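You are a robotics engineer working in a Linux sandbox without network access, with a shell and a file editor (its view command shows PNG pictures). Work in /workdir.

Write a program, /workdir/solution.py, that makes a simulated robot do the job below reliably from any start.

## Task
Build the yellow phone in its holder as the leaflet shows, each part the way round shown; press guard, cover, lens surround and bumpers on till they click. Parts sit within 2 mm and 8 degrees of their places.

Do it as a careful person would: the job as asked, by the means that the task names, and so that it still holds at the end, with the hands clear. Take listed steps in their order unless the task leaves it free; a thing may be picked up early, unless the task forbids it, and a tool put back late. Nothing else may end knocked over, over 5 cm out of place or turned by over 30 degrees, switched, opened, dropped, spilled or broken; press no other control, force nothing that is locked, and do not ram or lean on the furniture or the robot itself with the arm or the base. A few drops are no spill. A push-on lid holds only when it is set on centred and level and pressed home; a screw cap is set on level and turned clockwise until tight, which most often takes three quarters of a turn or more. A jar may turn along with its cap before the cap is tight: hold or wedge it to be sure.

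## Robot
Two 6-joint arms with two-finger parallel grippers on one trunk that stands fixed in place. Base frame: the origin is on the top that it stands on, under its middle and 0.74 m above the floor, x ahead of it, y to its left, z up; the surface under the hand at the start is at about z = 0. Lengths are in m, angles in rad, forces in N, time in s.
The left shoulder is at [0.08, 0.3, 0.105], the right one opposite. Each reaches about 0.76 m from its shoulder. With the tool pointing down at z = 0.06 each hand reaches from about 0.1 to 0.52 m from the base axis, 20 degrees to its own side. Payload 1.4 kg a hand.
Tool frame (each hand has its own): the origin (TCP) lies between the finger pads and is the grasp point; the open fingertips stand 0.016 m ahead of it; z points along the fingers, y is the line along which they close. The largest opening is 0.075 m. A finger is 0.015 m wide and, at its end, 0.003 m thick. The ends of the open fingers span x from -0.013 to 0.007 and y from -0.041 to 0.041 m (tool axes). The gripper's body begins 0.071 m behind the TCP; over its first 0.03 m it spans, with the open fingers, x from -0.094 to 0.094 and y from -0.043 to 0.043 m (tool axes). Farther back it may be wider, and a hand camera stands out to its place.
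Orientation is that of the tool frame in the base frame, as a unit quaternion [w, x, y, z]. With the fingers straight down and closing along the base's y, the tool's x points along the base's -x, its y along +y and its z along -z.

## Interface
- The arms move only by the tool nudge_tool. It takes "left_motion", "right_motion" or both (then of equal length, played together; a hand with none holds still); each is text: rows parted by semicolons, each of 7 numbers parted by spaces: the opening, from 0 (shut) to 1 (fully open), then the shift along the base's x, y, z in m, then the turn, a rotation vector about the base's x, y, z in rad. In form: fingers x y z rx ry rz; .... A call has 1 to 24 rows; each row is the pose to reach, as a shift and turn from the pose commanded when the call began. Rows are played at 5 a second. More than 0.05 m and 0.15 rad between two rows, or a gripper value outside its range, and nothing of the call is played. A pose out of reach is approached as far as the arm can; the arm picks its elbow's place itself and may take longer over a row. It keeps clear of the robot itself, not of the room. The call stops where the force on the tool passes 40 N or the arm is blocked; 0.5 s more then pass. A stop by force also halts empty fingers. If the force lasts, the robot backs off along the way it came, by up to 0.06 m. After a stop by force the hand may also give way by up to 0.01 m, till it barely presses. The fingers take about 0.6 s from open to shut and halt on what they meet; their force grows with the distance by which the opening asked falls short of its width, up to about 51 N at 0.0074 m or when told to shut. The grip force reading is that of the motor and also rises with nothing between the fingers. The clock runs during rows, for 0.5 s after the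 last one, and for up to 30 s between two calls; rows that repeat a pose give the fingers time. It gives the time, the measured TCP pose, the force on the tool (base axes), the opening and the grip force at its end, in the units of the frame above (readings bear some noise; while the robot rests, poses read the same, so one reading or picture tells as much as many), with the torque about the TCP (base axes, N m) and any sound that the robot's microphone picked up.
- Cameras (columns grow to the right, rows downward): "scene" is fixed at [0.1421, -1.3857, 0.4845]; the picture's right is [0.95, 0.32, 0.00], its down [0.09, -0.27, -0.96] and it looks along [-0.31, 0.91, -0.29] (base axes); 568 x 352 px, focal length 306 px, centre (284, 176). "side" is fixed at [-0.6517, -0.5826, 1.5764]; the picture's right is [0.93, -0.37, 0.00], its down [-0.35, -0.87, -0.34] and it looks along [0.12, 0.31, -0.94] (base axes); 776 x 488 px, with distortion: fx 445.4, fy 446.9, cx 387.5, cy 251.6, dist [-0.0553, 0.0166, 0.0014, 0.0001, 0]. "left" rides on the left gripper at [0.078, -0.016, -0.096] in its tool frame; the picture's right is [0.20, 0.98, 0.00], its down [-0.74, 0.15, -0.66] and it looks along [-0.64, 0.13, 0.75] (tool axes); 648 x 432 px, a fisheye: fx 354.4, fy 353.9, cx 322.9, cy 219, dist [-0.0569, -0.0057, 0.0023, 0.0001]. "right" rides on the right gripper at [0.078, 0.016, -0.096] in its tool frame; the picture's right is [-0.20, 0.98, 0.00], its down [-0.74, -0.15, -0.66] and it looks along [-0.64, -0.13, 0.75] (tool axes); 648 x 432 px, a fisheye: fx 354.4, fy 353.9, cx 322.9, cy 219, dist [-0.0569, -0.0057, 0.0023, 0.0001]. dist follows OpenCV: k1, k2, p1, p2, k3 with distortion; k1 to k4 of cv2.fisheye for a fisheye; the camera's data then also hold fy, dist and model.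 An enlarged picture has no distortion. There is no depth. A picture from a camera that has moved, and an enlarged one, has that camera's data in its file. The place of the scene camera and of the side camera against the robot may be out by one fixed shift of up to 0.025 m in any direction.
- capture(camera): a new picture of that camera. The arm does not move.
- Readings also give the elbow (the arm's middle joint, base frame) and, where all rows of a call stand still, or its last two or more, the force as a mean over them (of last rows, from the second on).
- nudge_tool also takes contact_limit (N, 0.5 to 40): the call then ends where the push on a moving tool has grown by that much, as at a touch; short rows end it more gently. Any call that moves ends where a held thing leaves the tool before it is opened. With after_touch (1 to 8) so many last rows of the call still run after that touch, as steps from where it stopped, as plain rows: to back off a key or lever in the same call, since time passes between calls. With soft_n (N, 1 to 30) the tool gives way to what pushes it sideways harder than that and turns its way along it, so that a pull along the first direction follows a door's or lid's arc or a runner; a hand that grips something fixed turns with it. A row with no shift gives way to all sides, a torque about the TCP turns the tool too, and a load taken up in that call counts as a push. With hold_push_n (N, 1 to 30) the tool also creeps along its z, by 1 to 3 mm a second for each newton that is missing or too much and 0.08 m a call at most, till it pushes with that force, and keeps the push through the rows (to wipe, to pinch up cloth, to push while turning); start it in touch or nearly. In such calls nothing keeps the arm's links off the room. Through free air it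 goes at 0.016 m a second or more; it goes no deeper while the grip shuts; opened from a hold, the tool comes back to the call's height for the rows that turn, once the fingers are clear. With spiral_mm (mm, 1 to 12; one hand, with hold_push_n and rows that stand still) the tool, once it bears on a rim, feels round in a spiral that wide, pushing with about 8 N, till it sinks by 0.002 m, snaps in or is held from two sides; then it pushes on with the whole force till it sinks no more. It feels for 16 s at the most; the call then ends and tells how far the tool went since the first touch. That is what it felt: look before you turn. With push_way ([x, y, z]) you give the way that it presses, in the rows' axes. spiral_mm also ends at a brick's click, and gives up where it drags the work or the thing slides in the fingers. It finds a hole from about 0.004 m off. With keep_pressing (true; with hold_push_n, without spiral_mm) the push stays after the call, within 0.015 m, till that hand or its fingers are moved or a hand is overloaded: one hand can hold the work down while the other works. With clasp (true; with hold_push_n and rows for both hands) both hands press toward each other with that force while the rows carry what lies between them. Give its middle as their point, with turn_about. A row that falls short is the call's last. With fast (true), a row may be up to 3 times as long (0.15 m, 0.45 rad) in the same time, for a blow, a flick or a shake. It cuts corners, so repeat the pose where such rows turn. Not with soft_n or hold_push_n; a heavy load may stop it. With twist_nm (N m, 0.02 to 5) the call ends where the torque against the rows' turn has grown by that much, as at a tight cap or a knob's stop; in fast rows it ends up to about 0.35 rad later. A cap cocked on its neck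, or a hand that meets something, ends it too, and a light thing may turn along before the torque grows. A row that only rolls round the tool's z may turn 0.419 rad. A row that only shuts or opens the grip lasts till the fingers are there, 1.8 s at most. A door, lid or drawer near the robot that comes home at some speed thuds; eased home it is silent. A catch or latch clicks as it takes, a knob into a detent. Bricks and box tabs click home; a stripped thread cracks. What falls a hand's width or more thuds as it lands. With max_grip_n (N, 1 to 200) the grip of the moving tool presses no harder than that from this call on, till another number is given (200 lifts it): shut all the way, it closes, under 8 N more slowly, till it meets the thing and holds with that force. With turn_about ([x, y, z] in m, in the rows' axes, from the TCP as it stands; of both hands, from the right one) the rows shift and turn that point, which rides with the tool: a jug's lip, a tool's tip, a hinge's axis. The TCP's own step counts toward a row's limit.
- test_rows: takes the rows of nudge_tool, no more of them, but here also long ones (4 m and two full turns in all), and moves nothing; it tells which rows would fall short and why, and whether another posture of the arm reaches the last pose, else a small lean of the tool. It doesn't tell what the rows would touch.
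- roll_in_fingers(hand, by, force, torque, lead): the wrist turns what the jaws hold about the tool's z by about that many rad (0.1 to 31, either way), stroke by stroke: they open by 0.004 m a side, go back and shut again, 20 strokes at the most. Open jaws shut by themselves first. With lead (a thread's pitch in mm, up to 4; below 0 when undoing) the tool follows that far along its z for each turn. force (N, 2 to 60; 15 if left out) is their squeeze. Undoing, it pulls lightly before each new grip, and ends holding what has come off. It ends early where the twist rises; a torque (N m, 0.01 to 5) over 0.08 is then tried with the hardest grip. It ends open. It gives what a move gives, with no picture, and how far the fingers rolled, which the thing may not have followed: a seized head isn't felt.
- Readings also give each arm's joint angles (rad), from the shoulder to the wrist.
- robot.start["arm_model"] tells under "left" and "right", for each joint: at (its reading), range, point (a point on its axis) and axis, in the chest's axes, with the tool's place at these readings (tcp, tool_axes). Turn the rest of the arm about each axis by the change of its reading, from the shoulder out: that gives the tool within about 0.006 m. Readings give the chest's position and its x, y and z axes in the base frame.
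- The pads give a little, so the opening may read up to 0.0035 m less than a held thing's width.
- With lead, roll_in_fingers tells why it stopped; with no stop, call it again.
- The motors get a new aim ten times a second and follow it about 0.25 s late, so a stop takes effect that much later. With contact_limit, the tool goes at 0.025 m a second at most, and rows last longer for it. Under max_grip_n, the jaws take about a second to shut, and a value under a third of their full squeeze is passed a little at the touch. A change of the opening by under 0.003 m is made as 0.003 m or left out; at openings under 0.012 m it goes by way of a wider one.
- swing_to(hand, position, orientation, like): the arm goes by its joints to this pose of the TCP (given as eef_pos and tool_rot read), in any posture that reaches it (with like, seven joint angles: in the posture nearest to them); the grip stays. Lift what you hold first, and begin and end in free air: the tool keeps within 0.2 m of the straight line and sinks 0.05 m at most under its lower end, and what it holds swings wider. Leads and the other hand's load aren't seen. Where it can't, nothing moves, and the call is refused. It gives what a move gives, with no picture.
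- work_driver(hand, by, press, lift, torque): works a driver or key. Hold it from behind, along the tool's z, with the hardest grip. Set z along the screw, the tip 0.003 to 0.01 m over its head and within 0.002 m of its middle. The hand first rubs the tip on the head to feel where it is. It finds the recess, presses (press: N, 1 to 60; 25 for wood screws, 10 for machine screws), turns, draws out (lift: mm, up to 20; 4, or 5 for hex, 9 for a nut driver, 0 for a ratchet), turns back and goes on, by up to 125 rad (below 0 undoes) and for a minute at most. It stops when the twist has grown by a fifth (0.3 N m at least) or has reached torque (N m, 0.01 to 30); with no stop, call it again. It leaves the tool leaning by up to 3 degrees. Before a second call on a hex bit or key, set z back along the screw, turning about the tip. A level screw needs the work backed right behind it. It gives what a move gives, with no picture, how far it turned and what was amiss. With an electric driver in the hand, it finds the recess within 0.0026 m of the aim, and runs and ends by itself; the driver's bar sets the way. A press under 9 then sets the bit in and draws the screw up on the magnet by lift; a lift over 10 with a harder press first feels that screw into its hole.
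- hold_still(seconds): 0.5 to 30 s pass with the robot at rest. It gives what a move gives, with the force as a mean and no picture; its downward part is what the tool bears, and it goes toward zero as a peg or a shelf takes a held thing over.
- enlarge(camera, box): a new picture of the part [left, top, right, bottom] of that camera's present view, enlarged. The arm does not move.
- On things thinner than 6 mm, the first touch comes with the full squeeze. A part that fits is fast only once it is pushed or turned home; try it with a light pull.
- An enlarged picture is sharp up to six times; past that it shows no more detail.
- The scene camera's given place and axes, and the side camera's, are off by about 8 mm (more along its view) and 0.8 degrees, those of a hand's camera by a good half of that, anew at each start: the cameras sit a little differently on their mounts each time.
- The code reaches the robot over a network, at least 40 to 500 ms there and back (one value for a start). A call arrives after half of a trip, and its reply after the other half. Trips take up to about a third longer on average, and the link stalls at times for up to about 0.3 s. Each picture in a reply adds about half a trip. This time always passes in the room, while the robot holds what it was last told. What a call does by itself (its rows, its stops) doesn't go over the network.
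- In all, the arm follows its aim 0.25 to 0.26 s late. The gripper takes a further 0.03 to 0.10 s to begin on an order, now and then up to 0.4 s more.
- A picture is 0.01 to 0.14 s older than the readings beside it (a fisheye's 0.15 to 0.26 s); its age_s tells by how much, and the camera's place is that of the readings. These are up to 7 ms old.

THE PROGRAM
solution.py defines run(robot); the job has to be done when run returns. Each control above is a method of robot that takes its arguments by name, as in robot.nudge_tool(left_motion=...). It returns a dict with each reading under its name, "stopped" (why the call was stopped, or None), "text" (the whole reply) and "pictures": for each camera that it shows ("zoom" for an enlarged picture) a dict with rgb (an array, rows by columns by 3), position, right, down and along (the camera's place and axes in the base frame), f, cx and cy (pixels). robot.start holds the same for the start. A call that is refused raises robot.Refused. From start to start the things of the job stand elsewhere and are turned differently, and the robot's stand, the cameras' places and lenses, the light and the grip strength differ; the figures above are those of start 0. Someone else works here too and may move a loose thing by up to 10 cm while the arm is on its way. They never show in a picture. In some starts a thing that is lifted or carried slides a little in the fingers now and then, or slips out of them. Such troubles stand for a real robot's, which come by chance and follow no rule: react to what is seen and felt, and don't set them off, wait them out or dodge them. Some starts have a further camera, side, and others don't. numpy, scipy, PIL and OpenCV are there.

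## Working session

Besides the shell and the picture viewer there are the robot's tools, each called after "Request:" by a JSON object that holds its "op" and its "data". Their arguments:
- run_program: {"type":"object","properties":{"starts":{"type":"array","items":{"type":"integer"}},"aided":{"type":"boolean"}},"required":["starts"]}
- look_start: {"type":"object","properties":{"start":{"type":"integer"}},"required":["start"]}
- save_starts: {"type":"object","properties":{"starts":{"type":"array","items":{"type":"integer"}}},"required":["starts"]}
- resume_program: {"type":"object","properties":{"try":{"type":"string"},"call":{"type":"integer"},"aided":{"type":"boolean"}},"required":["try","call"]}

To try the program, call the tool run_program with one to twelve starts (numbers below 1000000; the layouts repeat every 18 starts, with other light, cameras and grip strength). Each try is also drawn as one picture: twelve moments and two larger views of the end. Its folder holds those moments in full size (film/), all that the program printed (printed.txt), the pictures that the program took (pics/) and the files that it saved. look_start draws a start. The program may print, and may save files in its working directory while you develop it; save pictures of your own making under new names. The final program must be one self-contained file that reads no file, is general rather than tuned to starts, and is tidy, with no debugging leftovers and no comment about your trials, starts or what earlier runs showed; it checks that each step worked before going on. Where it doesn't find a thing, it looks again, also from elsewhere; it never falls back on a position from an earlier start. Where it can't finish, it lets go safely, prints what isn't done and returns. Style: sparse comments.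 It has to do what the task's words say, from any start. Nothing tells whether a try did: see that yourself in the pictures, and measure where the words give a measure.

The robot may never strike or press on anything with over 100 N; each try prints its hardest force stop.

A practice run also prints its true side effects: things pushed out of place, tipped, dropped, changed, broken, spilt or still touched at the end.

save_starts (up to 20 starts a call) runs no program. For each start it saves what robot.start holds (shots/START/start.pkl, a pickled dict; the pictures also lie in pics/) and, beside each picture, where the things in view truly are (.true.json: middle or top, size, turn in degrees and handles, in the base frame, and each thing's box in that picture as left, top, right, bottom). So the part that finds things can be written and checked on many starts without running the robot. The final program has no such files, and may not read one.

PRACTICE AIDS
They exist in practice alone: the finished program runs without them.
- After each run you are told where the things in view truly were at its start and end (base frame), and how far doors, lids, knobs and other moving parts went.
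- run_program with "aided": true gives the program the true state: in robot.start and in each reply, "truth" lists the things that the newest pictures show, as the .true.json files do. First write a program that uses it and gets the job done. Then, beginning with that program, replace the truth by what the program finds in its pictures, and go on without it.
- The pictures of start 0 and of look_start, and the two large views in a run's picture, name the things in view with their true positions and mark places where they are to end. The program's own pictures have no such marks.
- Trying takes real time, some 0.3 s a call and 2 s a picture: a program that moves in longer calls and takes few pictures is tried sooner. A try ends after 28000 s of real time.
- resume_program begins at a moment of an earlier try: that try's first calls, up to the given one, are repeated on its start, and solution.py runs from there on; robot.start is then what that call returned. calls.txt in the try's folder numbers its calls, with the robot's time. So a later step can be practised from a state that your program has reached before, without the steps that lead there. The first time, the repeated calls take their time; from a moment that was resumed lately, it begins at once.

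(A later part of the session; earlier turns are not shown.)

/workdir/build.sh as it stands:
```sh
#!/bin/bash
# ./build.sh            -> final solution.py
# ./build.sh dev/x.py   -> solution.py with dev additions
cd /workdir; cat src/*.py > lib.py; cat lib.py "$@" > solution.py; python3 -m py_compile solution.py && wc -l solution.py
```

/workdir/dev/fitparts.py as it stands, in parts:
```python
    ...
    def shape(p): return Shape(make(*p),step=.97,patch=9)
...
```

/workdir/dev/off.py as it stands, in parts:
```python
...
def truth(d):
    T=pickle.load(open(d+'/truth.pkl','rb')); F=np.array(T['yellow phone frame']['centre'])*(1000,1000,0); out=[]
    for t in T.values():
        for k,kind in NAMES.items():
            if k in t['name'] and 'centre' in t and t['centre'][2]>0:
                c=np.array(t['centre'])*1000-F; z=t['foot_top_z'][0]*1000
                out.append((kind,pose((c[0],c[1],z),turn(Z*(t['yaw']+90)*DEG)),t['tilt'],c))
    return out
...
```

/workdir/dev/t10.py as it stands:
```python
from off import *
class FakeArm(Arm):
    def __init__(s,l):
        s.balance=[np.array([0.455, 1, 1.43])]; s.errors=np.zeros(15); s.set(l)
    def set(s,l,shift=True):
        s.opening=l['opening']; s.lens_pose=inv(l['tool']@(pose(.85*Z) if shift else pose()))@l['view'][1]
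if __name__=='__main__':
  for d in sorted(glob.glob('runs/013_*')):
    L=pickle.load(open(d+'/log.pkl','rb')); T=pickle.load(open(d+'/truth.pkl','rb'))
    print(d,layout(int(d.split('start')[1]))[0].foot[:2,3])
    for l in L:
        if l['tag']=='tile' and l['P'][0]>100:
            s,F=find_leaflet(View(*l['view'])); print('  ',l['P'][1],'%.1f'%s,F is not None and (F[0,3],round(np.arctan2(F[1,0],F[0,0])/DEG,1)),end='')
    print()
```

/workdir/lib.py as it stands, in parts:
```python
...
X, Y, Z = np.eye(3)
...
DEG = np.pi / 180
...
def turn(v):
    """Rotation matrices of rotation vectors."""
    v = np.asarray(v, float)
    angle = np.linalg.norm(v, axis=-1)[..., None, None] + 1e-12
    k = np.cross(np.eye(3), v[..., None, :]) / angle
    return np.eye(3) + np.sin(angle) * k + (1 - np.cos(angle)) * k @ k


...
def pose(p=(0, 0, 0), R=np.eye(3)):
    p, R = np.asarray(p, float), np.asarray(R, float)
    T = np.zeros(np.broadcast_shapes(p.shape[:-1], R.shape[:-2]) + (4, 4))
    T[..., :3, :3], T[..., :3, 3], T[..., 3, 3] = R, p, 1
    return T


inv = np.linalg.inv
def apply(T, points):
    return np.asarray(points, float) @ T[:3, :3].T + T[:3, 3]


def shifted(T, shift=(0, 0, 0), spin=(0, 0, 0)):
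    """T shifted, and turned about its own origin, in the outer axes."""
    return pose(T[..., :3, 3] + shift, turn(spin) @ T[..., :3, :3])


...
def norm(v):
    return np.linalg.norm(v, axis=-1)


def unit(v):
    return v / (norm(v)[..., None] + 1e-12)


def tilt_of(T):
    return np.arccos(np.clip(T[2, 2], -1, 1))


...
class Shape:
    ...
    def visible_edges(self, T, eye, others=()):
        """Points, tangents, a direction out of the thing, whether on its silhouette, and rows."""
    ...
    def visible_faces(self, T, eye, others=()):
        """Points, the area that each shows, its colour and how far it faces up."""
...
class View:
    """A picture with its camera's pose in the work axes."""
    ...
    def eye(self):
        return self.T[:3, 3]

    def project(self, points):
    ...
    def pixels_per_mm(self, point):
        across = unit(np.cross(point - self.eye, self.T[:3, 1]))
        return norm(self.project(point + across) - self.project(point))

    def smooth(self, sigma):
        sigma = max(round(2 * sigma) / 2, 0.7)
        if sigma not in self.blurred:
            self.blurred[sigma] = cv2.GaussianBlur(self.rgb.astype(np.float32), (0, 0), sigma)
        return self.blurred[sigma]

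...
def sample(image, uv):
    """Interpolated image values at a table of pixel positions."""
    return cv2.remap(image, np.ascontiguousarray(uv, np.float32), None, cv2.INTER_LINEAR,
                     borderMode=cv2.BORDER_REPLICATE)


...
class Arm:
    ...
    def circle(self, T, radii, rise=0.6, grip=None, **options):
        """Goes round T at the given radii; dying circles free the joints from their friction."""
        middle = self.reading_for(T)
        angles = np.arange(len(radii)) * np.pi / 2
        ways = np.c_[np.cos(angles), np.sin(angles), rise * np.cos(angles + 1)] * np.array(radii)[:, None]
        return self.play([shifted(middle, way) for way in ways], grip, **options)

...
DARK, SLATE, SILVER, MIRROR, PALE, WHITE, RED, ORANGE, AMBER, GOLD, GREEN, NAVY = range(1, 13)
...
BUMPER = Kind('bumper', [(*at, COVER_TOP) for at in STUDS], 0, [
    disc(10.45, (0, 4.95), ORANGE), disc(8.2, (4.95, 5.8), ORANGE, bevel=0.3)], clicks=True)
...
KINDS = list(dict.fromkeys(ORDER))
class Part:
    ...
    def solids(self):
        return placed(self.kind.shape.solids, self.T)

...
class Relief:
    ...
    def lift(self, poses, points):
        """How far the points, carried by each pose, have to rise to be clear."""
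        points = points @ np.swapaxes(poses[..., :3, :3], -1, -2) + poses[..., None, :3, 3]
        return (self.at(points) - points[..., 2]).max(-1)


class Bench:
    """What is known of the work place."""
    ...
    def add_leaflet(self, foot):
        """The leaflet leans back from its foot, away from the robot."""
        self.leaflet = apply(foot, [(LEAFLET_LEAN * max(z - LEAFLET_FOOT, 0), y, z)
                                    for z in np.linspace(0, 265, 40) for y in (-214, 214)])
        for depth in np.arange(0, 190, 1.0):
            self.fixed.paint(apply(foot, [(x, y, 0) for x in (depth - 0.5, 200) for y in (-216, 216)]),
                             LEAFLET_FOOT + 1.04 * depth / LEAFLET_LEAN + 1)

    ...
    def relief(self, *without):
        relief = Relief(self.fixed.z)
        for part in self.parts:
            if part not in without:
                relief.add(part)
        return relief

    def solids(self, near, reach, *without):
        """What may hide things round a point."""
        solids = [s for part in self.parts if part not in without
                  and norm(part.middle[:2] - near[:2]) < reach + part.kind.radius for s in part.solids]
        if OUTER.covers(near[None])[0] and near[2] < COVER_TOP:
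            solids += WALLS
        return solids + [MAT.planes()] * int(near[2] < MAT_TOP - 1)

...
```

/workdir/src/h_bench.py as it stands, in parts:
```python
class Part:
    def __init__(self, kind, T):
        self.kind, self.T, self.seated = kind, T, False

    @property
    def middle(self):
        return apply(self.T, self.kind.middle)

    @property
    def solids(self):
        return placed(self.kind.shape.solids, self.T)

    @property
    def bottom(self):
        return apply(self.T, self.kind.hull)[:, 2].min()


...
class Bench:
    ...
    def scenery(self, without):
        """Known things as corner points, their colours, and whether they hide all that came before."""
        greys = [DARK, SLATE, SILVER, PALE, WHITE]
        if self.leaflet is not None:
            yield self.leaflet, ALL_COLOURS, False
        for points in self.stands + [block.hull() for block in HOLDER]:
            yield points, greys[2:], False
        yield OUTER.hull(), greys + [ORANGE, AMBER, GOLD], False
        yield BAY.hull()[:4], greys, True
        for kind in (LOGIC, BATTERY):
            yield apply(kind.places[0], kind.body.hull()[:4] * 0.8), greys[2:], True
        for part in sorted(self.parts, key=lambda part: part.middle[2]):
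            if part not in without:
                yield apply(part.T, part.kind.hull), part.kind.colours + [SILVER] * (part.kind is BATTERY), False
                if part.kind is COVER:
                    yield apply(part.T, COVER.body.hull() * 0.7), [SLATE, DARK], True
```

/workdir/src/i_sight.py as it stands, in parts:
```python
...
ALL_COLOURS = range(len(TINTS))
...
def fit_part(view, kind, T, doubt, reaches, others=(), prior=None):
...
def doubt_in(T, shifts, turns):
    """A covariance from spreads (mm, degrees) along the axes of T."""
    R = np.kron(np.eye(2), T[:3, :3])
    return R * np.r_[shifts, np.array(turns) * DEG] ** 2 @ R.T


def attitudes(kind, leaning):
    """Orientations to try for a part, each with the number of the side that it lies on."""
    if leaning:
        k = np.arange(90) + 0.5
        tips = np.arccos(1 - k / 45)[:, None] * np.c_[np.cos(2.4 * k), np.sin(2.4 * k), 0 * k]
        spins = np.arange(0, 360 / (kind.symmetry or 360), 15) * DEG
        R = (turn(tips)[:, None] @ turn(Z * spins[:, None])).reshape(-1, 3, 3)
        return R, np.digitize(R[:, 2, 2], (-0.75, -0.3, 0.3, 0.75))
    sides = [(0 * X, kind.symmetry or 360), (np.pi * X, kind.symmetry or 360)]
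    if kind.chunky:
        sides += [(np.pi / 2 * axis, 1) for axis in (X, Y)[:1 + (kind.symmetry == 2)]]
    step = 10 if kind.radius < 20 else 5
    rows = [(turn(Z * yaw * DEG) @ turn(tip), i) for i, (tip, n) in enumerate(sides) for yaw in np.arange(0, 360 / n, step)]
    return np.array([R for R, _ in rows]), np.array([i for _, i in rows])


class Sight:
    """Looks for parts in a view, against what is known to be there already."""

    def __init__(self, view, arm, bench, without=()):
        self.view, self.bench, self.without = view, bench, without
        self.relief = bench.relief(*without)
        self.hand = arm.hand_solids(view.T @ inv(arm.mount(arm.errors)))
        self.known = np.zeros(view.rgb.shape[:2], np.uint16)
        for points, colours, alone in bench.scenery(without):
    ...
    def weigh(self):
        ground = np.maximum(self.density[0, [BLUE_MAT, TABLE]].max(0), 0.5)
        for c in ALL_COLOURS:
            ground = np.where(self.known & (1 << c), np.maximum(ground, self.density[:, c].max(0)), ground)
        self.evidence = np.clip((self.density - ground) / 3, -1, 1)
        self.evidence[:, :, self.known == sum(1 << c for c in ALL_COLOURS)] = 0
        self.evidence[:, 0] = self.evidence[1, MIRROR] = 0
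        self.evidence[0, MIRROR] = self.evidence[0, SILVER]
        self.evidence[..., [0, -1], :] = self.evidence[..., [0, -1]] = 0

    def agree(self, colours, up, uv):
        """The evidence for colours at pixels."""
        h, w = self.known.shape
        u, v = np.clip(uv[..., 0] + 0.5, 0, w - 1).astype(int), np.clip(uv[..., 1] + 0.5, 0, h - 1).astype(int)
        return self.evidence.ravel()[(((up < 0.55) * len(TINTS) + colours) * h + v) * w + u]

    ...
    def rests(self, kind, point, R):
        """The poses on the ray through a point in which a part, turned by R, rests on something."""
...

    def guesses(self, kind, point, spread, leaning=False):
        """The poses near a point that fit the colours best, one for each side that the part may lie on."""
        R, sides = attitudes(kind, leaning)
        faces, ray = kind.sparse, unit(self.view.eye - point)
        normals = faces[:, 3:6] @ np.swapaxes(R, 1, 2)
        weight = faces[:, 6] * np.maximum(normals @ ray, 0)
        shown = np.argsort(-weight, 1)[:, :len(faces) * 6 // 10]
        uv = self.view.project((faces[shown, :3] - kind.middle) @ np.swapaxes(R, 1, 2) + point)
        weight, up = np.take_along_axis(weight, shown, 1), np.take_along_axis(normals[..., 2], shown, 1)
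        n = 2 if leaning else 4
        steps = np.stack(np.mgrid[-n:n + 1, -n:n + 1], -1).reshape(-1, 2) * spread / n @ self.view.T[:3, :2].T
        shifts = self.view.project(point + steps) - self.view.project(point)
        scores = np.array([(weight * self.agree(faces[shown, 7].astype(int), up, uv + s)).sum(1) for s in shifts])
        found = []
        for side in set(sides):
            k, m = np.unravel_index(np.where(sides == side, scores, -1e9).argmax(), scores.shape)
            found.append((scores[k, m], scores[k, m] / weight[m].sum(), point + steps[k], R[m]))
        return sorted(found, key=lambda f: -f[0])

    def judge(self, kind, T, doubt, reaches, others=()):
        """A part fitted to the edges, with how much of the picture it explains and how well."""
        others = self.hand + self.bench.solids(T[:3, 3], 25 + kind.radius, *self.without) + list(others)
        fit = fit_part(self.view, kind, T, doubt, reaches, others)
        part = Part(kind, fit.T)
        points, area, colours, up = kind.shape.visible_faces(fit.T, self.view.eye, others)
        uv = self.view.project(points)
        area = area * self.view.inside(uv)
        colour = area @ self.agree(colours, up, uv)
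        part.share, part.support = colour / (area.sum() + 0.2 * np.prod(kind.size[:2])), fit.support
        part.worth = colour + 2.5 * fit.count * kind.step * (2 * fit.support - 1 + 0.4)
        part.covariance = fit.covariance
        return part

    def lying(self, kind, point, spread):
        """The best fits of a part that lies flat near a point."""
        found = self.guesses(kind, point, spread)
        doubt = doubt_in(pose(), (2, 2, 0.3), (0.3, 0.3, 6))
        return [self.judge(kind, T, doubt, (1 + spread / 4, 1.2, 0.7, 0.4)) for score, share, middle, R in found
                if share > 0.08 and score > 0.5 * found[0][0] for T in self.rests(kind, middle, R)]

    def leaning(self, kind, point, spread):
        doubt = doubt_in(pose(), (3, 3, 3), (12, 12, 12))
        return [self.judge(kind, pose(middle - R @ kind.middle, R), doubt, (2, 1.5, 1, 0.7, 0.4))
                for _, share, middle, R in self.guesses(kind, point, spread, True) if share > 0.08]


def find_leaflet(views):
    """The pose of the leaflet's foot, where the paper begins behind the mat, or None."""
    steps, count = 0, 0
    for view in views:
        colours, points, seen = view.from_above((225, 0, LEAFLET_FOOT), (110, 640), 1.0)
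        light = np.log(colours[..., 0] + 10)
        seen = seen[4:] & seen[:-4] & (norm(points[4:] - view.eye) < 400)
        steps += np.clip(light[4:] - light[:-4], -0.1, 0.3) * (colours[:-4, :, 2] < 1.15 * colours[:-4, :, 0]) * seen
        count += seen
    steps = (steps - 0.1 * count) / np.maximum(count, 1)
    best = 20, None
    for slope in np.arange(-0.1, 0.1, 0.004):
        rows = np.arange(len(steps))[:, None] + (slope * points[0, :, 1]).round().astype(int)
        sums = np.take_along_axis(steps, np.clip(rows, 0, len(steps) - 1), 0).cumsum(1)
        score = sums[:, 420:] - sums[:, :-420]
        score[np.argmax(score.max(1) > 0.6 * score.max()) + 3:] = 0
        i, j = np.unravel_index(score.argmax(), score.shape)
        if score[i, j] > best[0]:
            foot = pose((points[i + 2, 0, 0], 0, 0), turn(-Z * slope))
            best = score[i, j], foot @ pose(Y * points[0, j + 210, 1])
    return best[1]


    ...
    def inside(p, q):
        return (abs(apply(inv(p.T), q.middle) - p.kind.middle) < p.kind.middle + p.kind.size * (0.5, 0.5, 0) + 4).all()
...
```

View /workdir/pics/a.jpg

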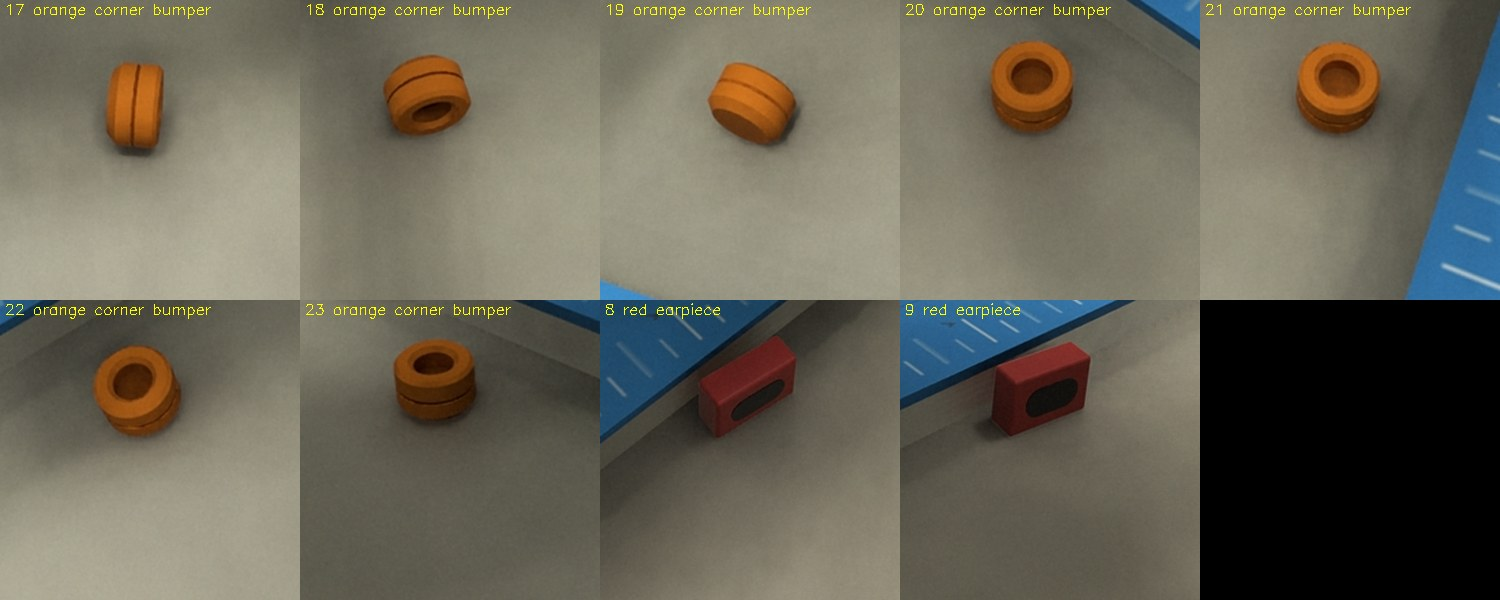

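```bash
cd /workdir && python3 - <<'E'
import re
s=open('src/i_sight.py').read()
old=s[s.index("    def judge(self"):s.index("def find_leaflet")]
new='''    def judge(self, kind, T, doubt, reaches, others=()):
        """A part fitted to the edges, with how much of the picture it explains and how well."""
        others = self.hand + self.bench.solids(T[:3, 3], 25 + kind.radius, *self.without) + list(others)
        fit = fit_part(self.view, kind, T, doubt, reaches, others)
        part = Part(kind, fit.T)
        points, area, colours, up = kind.shape.visible_faces(fit.T, self.view.eye, others)
        uv = self.view.project(points)
        area = area * self.view.inside(uv)
        colour = area @ self.agree(colours, up, uv)
        part.share, part.support = colour / (area.sum() + 0.2 * np.prod(kind.size[:2])), fit.support
        part.worth = colour + 2.5 * fit.count * kind.step * (2 * fit.support - 0.6)
        return part

    def right_end(self, part):
        """Turns a bumper over if the end that shows has a hole and should not, or the other way round."""
        top_shows = apply(inv(part.T), self.view.eye)[2] > 0
        angles = np.arange(0, 360, 15)[:, None] * DEG
        rings = np.hstack([np.cos(angles), np.sin(angles), 0 * angles]) * np.array([1, 2, 3.7])[:, None, None]
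        points = apply(part.T, rings + top_shows * BUMPER.size[2] * Z)
        red = sample(self.view.smooth(0.7), self.view.project(points))[..., 0]
        if (np.percentile(red[:2], 30) < 0.78 * np.median(red[2])) == top_shows:
            part.T = part.T @ pose(BUMPER.size[2] * Z, turn(np.pi * X))
        return part

    def lying(self, kind, point, spread):
        """The best fits of a part that lies flat near a point."""
        found = self.guesses(kind, point, spread, *attitudes(kind, False))
        doubt = doubt_in(pose(), (2, 2, 0.2), (0.2, 0.2, 6))
        parts = [self.judge(kind, T, doubt, (1 + spread / 4, 1.2, 0.7, 0.4)) for score, share, middle, R in found
                 if share > 0.08 and score > 0.5 * found[0][0] for T in self.rests(kind, middle, R)]
        if kind is BUMPER:
            parts = [self.judge(kind, self.right_end(part).T, doubt, (0.7, 0.4)) for part in parts]
        return parts

    def propped(self, kind, T):
        """A free fit, moved along the line of sight till the part touches what is under it."""
        T = self.judge(kind, T, doubt_in(pose(), (3, 3, 3), (12, 12, 12)), (3, 2, 1.5, 1, 0.7)).T
        ray = unit(apply(T, kind.middle) - self.view.eye)
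        poses = shifted(T, np.arange(-25, 25, 0.25)[:, None] * ray)
        T = poses[np.argmax(self.relief.lift(poses, kind.shape.faces[:, :3]) > 0.4)]
        part = self.judge(kind, T, doubt_in(pose(), (1, 1, 0.3), (5, 5, 5)), (1, 0.7, 0.4))
        return self.right_end(part) if kind is BUMPER else part

    def examine(self, kinds, point, spread):
        """The part that explains the picture near a point best, be it lying or leaning."""
        found = sorted((part for kind in kinds for part in self.lying(kind, point, spread)), key=worth)
        best = found[-1] if found else None
        if not best or best.support < 0.7:
            starts = [(part.kind, part.T) for part in found[-2:]] + [
                (kind, pose(middle - R @ kind.middle, R)) for kind in kinds if kind.chunky
                for _, share, middle, R in self.guesses(kind, point, spread, *attitudes(kind, True)) if share > 0.08]
            tipped = max((self.propped(*start) for start in starts), key=worth, default=None)
            if tipped and (not best or tipped.worth > 1.2 * best.worth):
                best = tipped
        return best


def worth(part):
    return part.worth


'''
s=s.replace(old,new)
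s=s.replace('''    def guesses(self, kind, point, spread, leaning=False):
        """The poses near a point that fit the colours best, one for each side that the part may lie on."""
        R, sides = attitudes(kind, leaning)
''','''    def guesses(self, kind, point, spread, R, sides):
        """The poses near a point that fit the colours best, one for each side that the part may lie on."""
''').replace("n = 2 if leaning else 4","n = 2 if len(R) > 400 else 4")
open('src/i_sight.py','w').write(s)
E
./build.sh
cat > dev/t12.py <<'E'
from t10 import *
for s in sys.argv[1:]:
    d='runs/013_start'+s; L=pickle.load(open(d+'/log.pkl','rb')); tr=truth(d)
    b=Bench(); b.add_leaflet(find_leaflet([View(*l['view']) for l in L if l['tag']=='tile']))
    for i,l in enumerate(L):
        if l['tag']=='tile': continue
        a=FakeArm(l); v=View(*l['view']); t0=time.time(); sg=Sight(v,a,b)
        k,T,tilt,c=min(tr,key=lambda t:norm(v.project(t[3])-324))
        kinds=[q for q in KINDS if .6<q.radius/k.radius<1.6]
        fl=sorted([p for q in kinds for p in sg.lying(q,c+(1.5,-1,0),5)],key=worth)[::-1]
        p=sg.examine(kinds,c+(1.5,-1,0),5)
        print(s,i,k.name[:6],'t%d'%tilt,'->',p and '%s t%.0f w%.0f sh%.2f su%.2f err %s'%(p.kind.name[:6],tilt_of(p.T)/DEG,p.worth,p.share,p.support,p.middle-c),'| flat',' '.join('%s/%.0f/%.0f/%.2f'%(q.kind.name[:3],tilt_of(q.T)/DEG,q.worth,q.support) for q in fl[:3]),'%.1fs'%(time.time()-t0))
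E
cd /workdir; python3 dev/t12.py 6 12 14 15 16
```

```text
1301 solution.py
6 8 large  t180 -> large  t180 w444 sh0.38 su0.98 err [ 0.23 -2.91 -0.3 ] | flat lar/180/444/0.98 vib/180/112/0.46 vib/0/100/0.41 0.8s
6 9 large  t180 -> large  t180 w354 sh0.66 su0.74 err [-0.37 -2.07 -0.31] | flat lar/180/354/0.74 vib/0/149/0.46 vib/90/106/0.31 0.6s
6 10 large  t180 -> large  t180 w348 sh0.17 su0.93 err [ 0.43 -0.62 -0.24] | flat lar/180/348/0.93 vib/180/76/0.44 vib/0/61/0.38 0.6s
6 11 blue c t90 -> blue c t100 w127 sh0.51 su0.54 err [-2.99 -1.54  7.27] | flat blu/90/95/0.38 0.9s
6 12 blue c t90 -> blue c t90 w137 sh0.52 su0.58 err [ 1.46 -2.21 -0.01] | flat blu/90/137/0.58 1.4s
6 13 blue c t90 -> blue c t90 w188 sh0.47 su0.62 err [ 0.78 -1.09 -0.02] | flat blu/90/188/0.62 1.4s
6 14 blue c t90 -> blue c t90 w158 sh0.49 su0.56 err [ 0.83 -0.62 -0.02] | flat blu/90/158/0.56 0.8s
12 8 earpie t90 -> earpie t90 w318 sh0.61 su0.78 err [ 0.63 -0.34 -0.05] | flat ear/90/318/0.78 ear/180/90/0.44 0.6s
12 9 earpie t90 -> earpie t92 w314 sh0.62 su0.77 err [ 1.28 -1.25 -0.57] | flat ear/90/241/0.65 1.1s
12 17 bumper t90 -> bumper t82 w121 sh0.50 su0.66 err [ 0.23  0.74 -0.16] | flat bum/90/54/0.33 bum/0/41/0.30 bum/0/23/0.33 0.9s
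12 18 bumper t90 -> bumper t90 w183 sh0.37 su0.84 err [0.04 0.78 0.16] | flat bum/90/183/0.84 bum/0/48/0.35 bum/0/39/0.33 0.6s
12 19 bumper t90 -> bumper t52 w175 sh0.58 su0.79 err [ 0.32  0.51 -0.41] | flat bum/0/64/0.38 bum/0/59/0.36 bum/90/48/0.27 0.8s
12 20 bumper t180 -> bumper t180 w247 sh0.51 su0.99 err [-0.24 -0.39 -0.17] | flat bum/180/247/0.99 bum/180/246/0.99 bum/90/53/0.44 0.4s
12 21 bumper t180 -> bumper t180 w243 sh0.57 su0.96 err [-0.49  0.03 -0.14] | flat bum/180/243/0.96 bum/180/239/0.95 bum/90/81/0.49 0.4s
12 22 bumper t180 -> bumper t180 w231 sh0.43 su0.97 err [-0.17 -0.15 -0.18] | flat bum/180/231/0.97 bum/180/231/0.97 bum/90/73/0.49 0.5s
12 23 bumper t180 -> bumper t180 w227 sh0.18 su0.98 err [ 0.06  0.16 -0.18] | flat bum/180/227/0.98 bum/180/222/0.97 bum/90/24/0.32 0.4s
14 13 loudsp t28 -> loudsp t27 w346 sh0.42 su0.73 err [-0.48  0.08 -0.15] | flat lar/90/64/0.25 lar/0/61/0.24 lou/0/52/0.24 1.2s
14 14 loudsp t28 -> loudsp t30 w415 sh0.62 su0.61 err [-0.14 -0.09  0.11] | flat lou/0/222/0.40 lou/180/120/0.41 lar/90/67/0.13 1.6s
14 15 loudsp t28 -> loudsp t35 w175 sh0.25 su0.73 err [-14.21  -4.85   8.61] | flat lar/0/64/0.27 lar/90/47/0.57 lou/0/46/0.26 1.4s
15 8 blue c t90 -> blue c t90 w201 sh0.54 su0.75 err [ 0.67 -0.44 -0.02] | flat blu/90/201/0.75 0.5s
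15 9 blue c t90 -> blue c t90 w166 sh0.65 su0.78 err [ 0.36 -0.33 -0.03] | flat blu/90/166/0.78 0.4s
15 10 blue c t90 -> blue c t90 w171 sh0.51 su0.59 err [ 0.7  -0.38 -0.01] | flat blu/90/171/0.59 0.8s
15 11 blue c t90 -> blue c t90 w185 sh0.63 su0.69 err [ 0.61 -0.29 -0.03] | flat blu/90/185/0.69 0.8s
16 8 blue c t180 -> blue c t0 w158 sh0.21 su0.67 err [ 3.62 -1.29 -0.02] | flat blu/0/158/0.67 blu/180/36/0.34 blu/90/34/0.23 1.0s
16 16 large  t54 -> large  t51 w129 sh0.14 su0.66 err [ 1.44  0.74 -0.79] | flat vib/0/63/0.43 vib/180/45/0.39 vib/90/29/0.29 0.9s
16 17 large  t54 -> vibrat t180 w129 sh0.60 su0.76 err [-0.92  0.61 -7.33] | flat vib/180/129/0.76 vib/0/119/0.65 vib/90/81/0.52 0.6s
16 18 large  t54 -> vibrat t180 w37 sh0.27 su0.31 err [ 8.24  4.66 -7.31] | flat vib/180/37/0.31 vib/0/35/0.26 vib/180/31/0.32 0.9s
```

```bash
cd /workdir && cat > dev/draw.py <<'E'
import cv2, numpy as np
def overlay(view, items, centre=None, half=None, S=300, label=''):
    """items: list of (kind, T, colour)"""
    im=view.rgb[...,::-1]
    if centre is not None:
        c=view.project(np.asarray(centre,float)); h=half*view.pixels_per_mm(np.asarray(centre,float))
    else: c=np.array(im.shape[1::-1])/2; h=max(im.shape[:2])/2
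    k=S/(2*h); M=np.array([[-k,0,S/2+k*c[0]],[0,-k,S/2+k*c[1]]])
    out=cv2.warpAffine(cv2.GaussianBlur(im,(0,0),max(.01,.4/k)) if k<1 else np.ascontiguousarray(im),M,(S,S),flags=cv2.INTER_CUBIC)
    for kind,T,col in items:
        for u in view.project(kind.shape.visible_edges(T,view.eye)[0]):
            p=M@np.r_[u,1]
            if 0<=p[0]<S and 0<=p[1]<S: cv2.circle(out,(int(p[0]*8),int(p[1]*8)),6,col,-1,cv2.LINE_AA,3)
    cv2.putText(out,label,(4,14),0,0.45,(0,255,255),1)
    return out
def sheet(a,cols,name='/workdir/pics/a.jpg'):
    a=list(a)
    while len(a)%cols: a.append(a[0]*0)
    cv2.imwrite(name,np.vstack([np.hstack(a[i:i+cols]) for i in range(0,len(a),cols)]),[1,88])
E
cat > dev/t13.py <<'E'
from t10 import *
from draw import *
out=[]
for w in sys.argv[1:]:
    s,i=w.split(':'); i=int(i)
    d='runs/013_start'+s; L=pickle.load(open(d+'/log.pkl','rb')); tr=truth(d)
    b=Bench(); b.add_leaflet(find_leaflet([View(*l['view']) for l in L if l['tag']=='tile']))
    l=L[i]; a=FakeArm(l); v=View(*l['view']); sg=Sight(v,a,b)
    k,T,tilt,c=min(tr,key=lambda t:norm(v.project(t[3])-324))
    p=sg.examine([q for q in KINDS if .6<q.radius/k.radius<1.6],c+(1.5,-1,0),5)
    out.append(overlay(v,[(p.kind,p.T,(0,255,0))],c,20,300,w+' '+p.kind.name))
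sheet(out,5)
E
python3 dev/t13.py 6:11 6:12 12:9 12:17 12:19 14:15 16:8 16:16 16:17 16:18
```

```text
(no output)
```

View /workdir/pics/a.jpg

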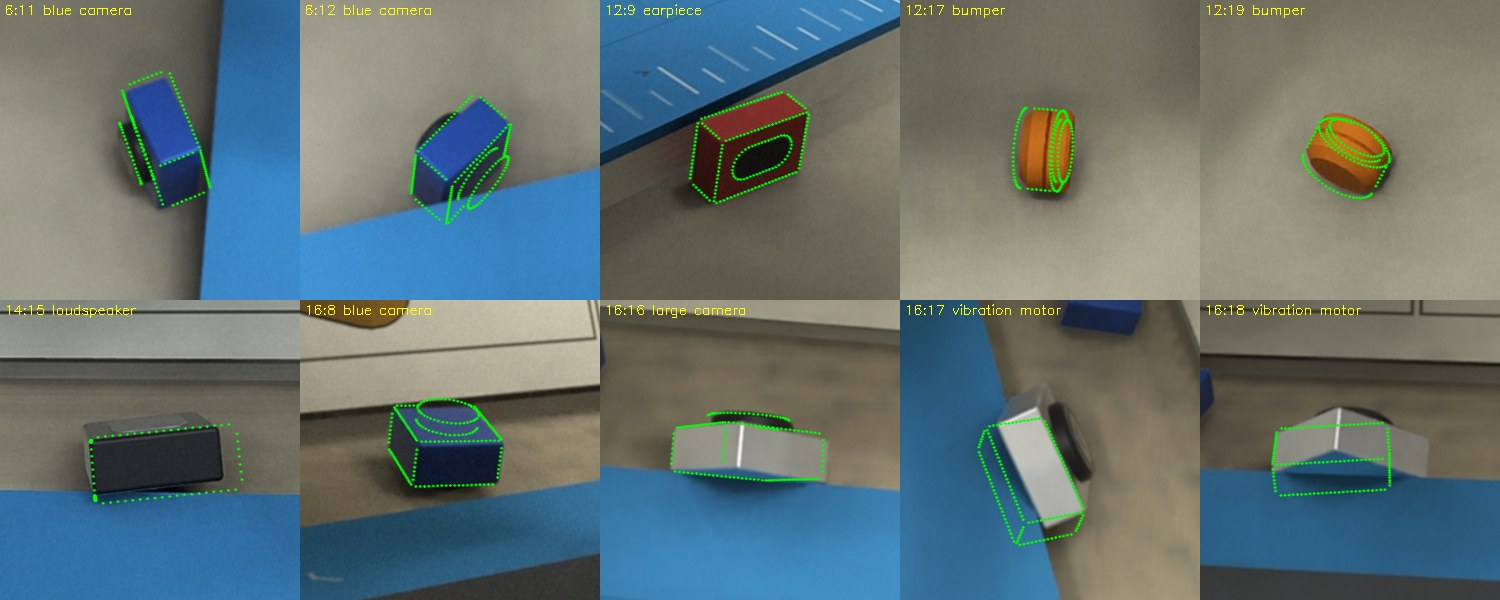

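```bash
cd /workdir && cat > dev/t14.py <<'E'
from t10 import *
from draw import *
out=[];ev=[]
for w in sys.argv[1:]:
    s,i=w.split(':'); i=int(i)
    d='runs/013_start'+s; L=pickle.load(open(d+'/log.pkl','rb')); tr=truth(d)
    b=Bench(); b.add_leaflet(find_leaflet([View(*l['view']) for l in L if l['tag']=='tile']))
    l=L[i]; a=FakeArm(l); v=View(*l['view']); sg=Sight(v,a,b)
    k,T,tilt,c=min(tr,key=lambda t:norm(v.project(t[3])-324))
    main=k.body.colour; sidec=k.body.side
    e=np.stack([sg.evidence[:,DARK].max(0),sg.evidence[1,sidec],sg.evidence[0,main]],-1)
    out.append(overlay(v,[],c,20,250,w)); v.rgb=((e+1)*127).astype(np.uint8)[...,::-1]; ev.append(overlay(v,[],c,20,250,'R top G side B dark'))
sheet(out+ev,len(out))
E
python3 dev/t14.py 6:11 12:19 14:15 16:8 16:17 16:18
```

```text
(no output)
```

View /workdir/pics/a.jpg

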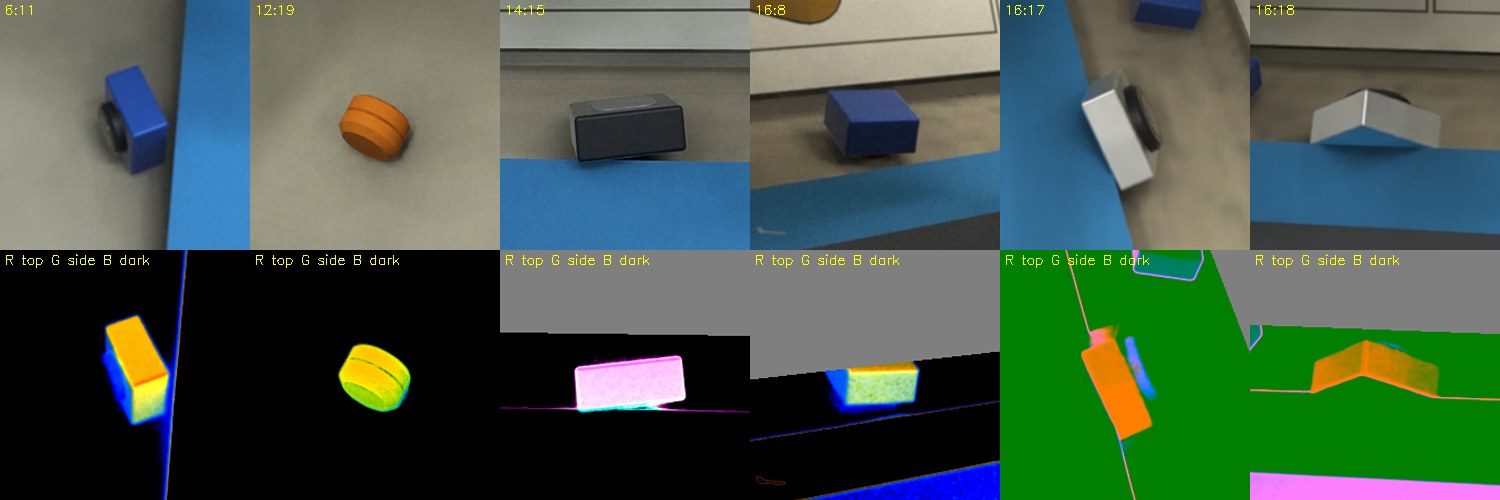

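```bash
cd /workdir && python3 - <<'E'
s=open('src/i_sight.py').read()
old=s[s.index("def attitudes"):s.index("class Sight")]
s=s.replace(old,'''def attitudes(kind, leaning):
    """The orientations to try for a part."""
    if leaning:
        k = np.arange(120) + 0.5
        tips = np.arccos(1 - k / 60)[:, None] * np.c_[np.cos(2.4 * k), np.sin(2.4 * k), 0 * k]
        spins = np.arange(0, 360 / (kind.symmetry or 360), 15) * DEG
        return (turn(tips)[:, None] @ turn(Z * spins[:, None])).reshape(-1, 3, 3)
    sides = [(0 * X, kind.symmetry or 360), (np.pi * X, kind.symmetry or 360)]
    if kind.chunky:
        sides += [(np.pi / 2 * axis, 1) for axis in (X, Y)[:1 + (kind.symmetry == 2)]]
    step = 10 if kind.radius < 20 else 5
    return np.array([turn(Z * yaw * DEG) @ turn(tip) for tip, n in sides for yaw in np.arange(0, 360 / n, step)])


''')
old=s[s.index("    def guesses(self"):s.index("    def judge(self")]
s=s.replace(old,'''    def colour_scores(self, kind, faces, R, point, steps):
        """How much of the picture a part explains, for each step from the point and each orientation."""
        normals = faces[:, 3:6] @ np.swapaxes(R, 1, 2)
        weight = faces[:, 6] * np.maximum(normals @ unit(self.view.eye - point), 0)
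        shown = np.argsort(-weight, 1)[:, :len(faces) * 6 // 10]
        uv = self.view.project((faces[shown, :3] - kind.middle) @ np.swapaxes(R, 1, 2) + point)
        weight, up = np.take_along_axis(weight, shown, 1), np.take_along_axis(normals[..., 2], shown, 1)
        shifts = self.view.project(point + steps) - self.view.project(point)
        return np.array([(weight * self.agree(faces[shown, 7].astype(int), up, uv + s)).sum(1) for s in shifts])

    def lattice(self, n, spread):
        return np.stack(np.mgrid[-n:n + 1, -n:n + 1], -1).reshape(-1, 2) * spread / n @ self.view.T[:3, :2].T

    def guesses(self, kind, point, spread, R, axes, most):
        """The distinct poses near a point that fit the colours best, refined by turns about the axes."""
        steps = self.lattice(4 if len(R) < 400 else 3, spread)
        scores = self.colour_scores(kind, kind.sparse, R, point, steps)
        least = max(0.6 * scores.max(), 0.03 * np.prod(kind.size[:2]))
        while scores.max() > least and (most := most - 1) >= 0:
            k, m = np.unravel_index(scores.argmax(), scores.shape)
            scores[:, (R * R[m]).sum((1, 2)) > 2.6] = 0
            middle, best = point + steps[k], R[m]
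            for size in (1, 0.6, 0.35):
                turns = turn(np.vstack([0 * Z, axes, -axes]) * size * 9 * DEG / max(kind.radius / 15, 1)) @ best
                fine = self.lattice(1, size * spread / 6)
                near = self.colour_scores(kind, kind.shape.faces, turns, middle, fine)
                k, m = np.unravel_index(near.argmax(), near.shape)
                middle, best = middle + fine[k], turns[m]
            yield middle, best

''')
old=s[s.index("    def lying(self"):s.index("def worth(")]
s=s.replace(old,'''    def lying(self, kind, point, spread, most=3):
        """The best fits of a part that lies flat near a point."""
        doubt = doubt_in(pose(), (1.5, 1.5, 0.2), (0.2, 0.2, 5))
        parts = [self.judge(kind, T, doubt, kind.step * np.array([2, 1.2, 0.7, 0.4]))
                 for middle, R in self.guesses(kind, point, spread, attitudes(kind, False), Z[None], most)
                 for T in self.rests(kind, middle, R)]
        if kind is BUMPER:
            parts = [self.judge(kind, self.right_end(part).T, doubt, (0.7, 0.4)) for part in parts]
        return parts

    def propped(self, kind, T):
        """A free fit, moved along the line of sight till the part touches what is under it."""
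        T = self.judge(kind, T, doubt_in(pose(), (2, 2, 2), (10, 10, 10)), kind.step * np.array([2.5, 1.6, 1])).T
        ray = unit(apply(T, kind.middle) - self.view.eye)
        poses = shifted(T, np.arange(-25, 25, 0.25)[:, None] * ray)
        T = poses[np.argmax(self.relief.lift(poses, kind.shape.faces[:, :3]) > 0.4)]
        part = self.judge(kind, T, doubt_in(pose(), (1, 1, 0.3), (5, 5, 5)), (1, 0.7, 0.4))
        return self.right_end(part) if kind is BUMPER else part

    def examine(self, kinds, point, spread):
        """Fits of these kinds of part near a point, best first; leaning ones too if none lies clearly flat."""
        found = by_worth(part for kind in kinds for part in self.lying(kind, point, spread, 5))
        if not found or found[0].support < 0.8:
            starts = [(part.kind, part.T) for part in found[:2]] + [
                (kind, pose(middle - R @ kind.middle, R)) for kind in kinds if kind.chunky
                for middle, R in self.guesses(kind, point, spread, attitudes(kind, True), np.eye(3), 10)]
            found = by_worth(found + [self.propped(*start) for start in starts])
        return found


''')
s=s.replace('''def worth(part):
    return part.worth
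''','''def by_worth(parts):
    """The parts, best first; a leaning one has to be clearly better than one that lies flat."""
    return sorted(parts, key=lambda part: -part.worth * (1 if part.flat else 0.85))
''')
s=s.replace('''        self.evidence[:, 0] = self.evidence[1, MIRROR] = 0
        self.evidence[0, MIRROR] = self.evidence[0, SILVER]
''','''        self.evidence[:, 0] = 0
        self.evidence[:, MIRROR] = self.evidence[0, SILVER], np.maximum(self.evidence[0, SILVER], -0.15)
''')
open('src/i_sight.py','w').write(s)
s=open('src/h_bench.py').read()
s=s.replace('''    @property
    def bottom(self):''','''    @property
    def flat(self):
        return abs(self.T[2, :3]).max() > 0.9997 or (self.kind is BUMPER and abs(self.T[2, 2]) < 0.025)

    @property
    def bottom(self):''')
s=s.replace('''            yield self.leaflet, ALL_COLOURS, False
''','''            yield self.leaflet[4:], ALL_COLOURS, False
            yield self.leaflet[:6], greys, False
''')
open('src/h_bench.py','w').write(s)
E
./build.sh; sed -i 's/fl=sorted(.*/fl=sg.examine(kinds,c+(1.5,-1,0),5)/; s/p=sg.examine(kinds,c+(1.5,-1,0),5)/p=fl[0] if fl else None/; s/in fl\[:3\]/in fl[1:4]/' dev/t12.py; sed -i 's/,c+(1.5,-1,0),5)$/,c+(1.5,-1,0),5)[0]/' dev/t13.py; python3 dev/t12.py 6 12 14 15 16; python3 dev/t13.py 6:11 6:12 12:9 12:17 12:19 14:15 16:8 16:16 16:17 16:18
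```

```text
1314 solution.py
6 8 large  t180 -> large  t180 w410 sh0.28 su0.98 err [ 0.24 -2.9  -0.29] | flat vib/0/100/0.33 vib/180/87/0.21 vib/180/87/0.14 0.4s
6 9 large  t180 -> large  t177 w424 sh0.65 su0.93 err [-0.17 -1.92 -0.73] | flat lar/177/424/0.93 lar/177/423/0.93 lar/180/328/0.70 1.5s
6 10 large  t180 -> vibrat t175 w117 sh0.15 su0.62 err [ 0.08 -2.54 -1.4 ] | flat vib/5/105/0.55 vib/180/57/0.45 vib/0/46/0.39 1.3s
6 11 blue c t90 -> blue c t90 w131 sh0.48 su0.51 err [ 0.83 -0.73 -0.01] | flat blu/101/153/0.63 blu/101/145/0.60 blu/91/132/0.58 1.0s
6 12 blue c t90 -> blue c t90 w157 sh0.42 su0.67 err [ 0.5  -0.83 -0.01] | flat blu/90/129/0.55 blu/99/84/0.43 blu/90/68/0.47 1.1s
6 13 blue c t90 -> blue c t90 w215 sh0.49 su0.64 err [ 0.91 -1.12 -0.03] | flat blu/91/249/0.68 blu/108/144/0.52 blu/92/139/0.49 0.9s
6 14 blue c t90 -> blue c t88 w179 sh0.48 su0.61 err [ 1.46 -0.56 -0.42] | flat blu/90/148/0.54 blu/90/131/0.60 blu/90/101/0.48 1.0s
12 8 earpie t90 -> earpie t91 w398 sh0.63 su0.89 err [ 0.88 -0.63 -0.58] | flat ear/91/390/0.88 ear/91/390/0.88 ear/90/322/0.78 1.2s
12 9 earpie t90 -> earpie t92 w308 sh0.62 su0.75 err [ 1.21 -1.16 -0.49] | flat ear/92/297/0.74 ear/92/294/0.74 ear/92/289/0.73 1.1s
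12 17 bumper t90 -> bumper t78 w154 sh0.56 su0.71 err [0.11 0.68 0.05] | flat bum/92/134/0.74 bum/82/114/0.63 bum/90/84/0.54 1.1s
12 18 bumper t90 -> bumper t90 w217 sh0.40 su0.79 err [-0.03 -0.22  0.12] | flat bum/90/215/0.78 bum/33/169/0.81 bum/94/167/0.80 0.9s
12 19 bumper t90 -> bumper t96 w169 sh0.64 su0.75 err [ 0.12  0.01 -0.17] | flat bum/85/166/0.74 bum/90/136/0.61 bum/53/160/0.68 1.1s
12 20 bumper t180 -> bumper t180 w241 sh0.50 su0.97 err [-0.23 -0.39 -0.19] | flat bum/180/239/0.97 bum/90/72/0.44 bum/90/55/0.43 0.3s
12 21 bumper t180 -> bumper t180 w239 sh0.57 su0.95 err [-0.49  0.05 -0.17] | flat bum/180/238/0.95 bum/90/82/0.49 bum/90/73/0.47 0.3s
12 22 bumper t180 -> bumper t180 w237 sh0.43 su0.99 err [-0.16 -0.15 -0.18] | flat bum/180/233/0.97 bum/90/90/0.53 bum/90/56/0.42 0.3s
12 23 bumper t180 -> bumper t180 w225 sh0.19 su0.97 err [ 0.04  0.13 -0.13] | flat bum/90/45/0.44 bum/90/45/0.42 bum/90/19/0.30 0.3s
14 13 loudsp t28 -> loudsp t28 w382 sh0.54 su0.72 err [ 0.19  0.28 -0.58] | flat lou/134/191/0.64 lar/105/124/0.50 lou/132/111/0.47 1.3s
14 14 loudsp t28 -> loudsp t30 w418 sh0.62 su0.61 err [-0.13 -0.05  0.04] | flat lou/0/222/0.40 lou/22/260/0.48 lou/32/260/0.37 1.5s
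14 15 loudsp t28 -> large  t144 w268 sh0.19 su0.84 err [-11.85  -3.72   6.58] | flat lou/35/200/0.77 lou/146/162/0.65 vib/101/121/0.68 1.3s
15 8 blue c t90 -> blue c t90 w200 sh0.53 su0.75 err [ 0.66 -0.4  -0.02] | flat blu/83/117/0.59 blu/103/101/0.55 blu/90/98/0.52 1.2s
15 9 blue c t90 -> blue c t90 w154 sh0.64 su0.72 err [ 0.48 -0.3  -0.02] | flat blu/119/94/0.54 blu/67/79/0.53 blu/72/53/0.39 1.0s
15 10 blue c t90 -> blue c t90 w167 sh0.51 su0.58 err [ 0.7  -0.43 -0.01] | flat blu/89/185/0.63 blu/90/135/0.59 blu/89/133/0.58 1.0s
15 11 blue c t90 -> blue c t90 w182 sh0.62 su0.68 err [ 0.57 -0.29 -0.02] | flat blu/75/56/0.42 blu/106/50/0.39 blu/107/44/0.35 1.1s
16 8 blue c t180 -> blue c t176 w186 sh0.21 su0.75 err [ 0.7   0.58 -0.31] | flat blu/176/182/0.75 blu/177/176/0.74 blu/180/109/0.61 1.1s
16 16 large  t54 -> large  t49 w138 sh0.13 su0.66 err [-7.04 -1.14  8.31] | flat vib/45/112/0.68 vib/52/103/0.67 vib/41/81/0.52 1.1s
16 17 large  t54 -> vibrat t63 w250 sh0.64 su0.96 err [-4.8  -7.27  6.41] | flat vib/120/214/0.86 vib/120/154/0.71 vib/72/118/0.56 1.3s
16 18 large  t54 -> vibrat t52 w152 sh0.24 su0.69 err [-9.08 -0.16  6.37] | flat vib/161/90/0.55 vib/140/83/0.61 vib/48/62/0.42 1.3s
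```

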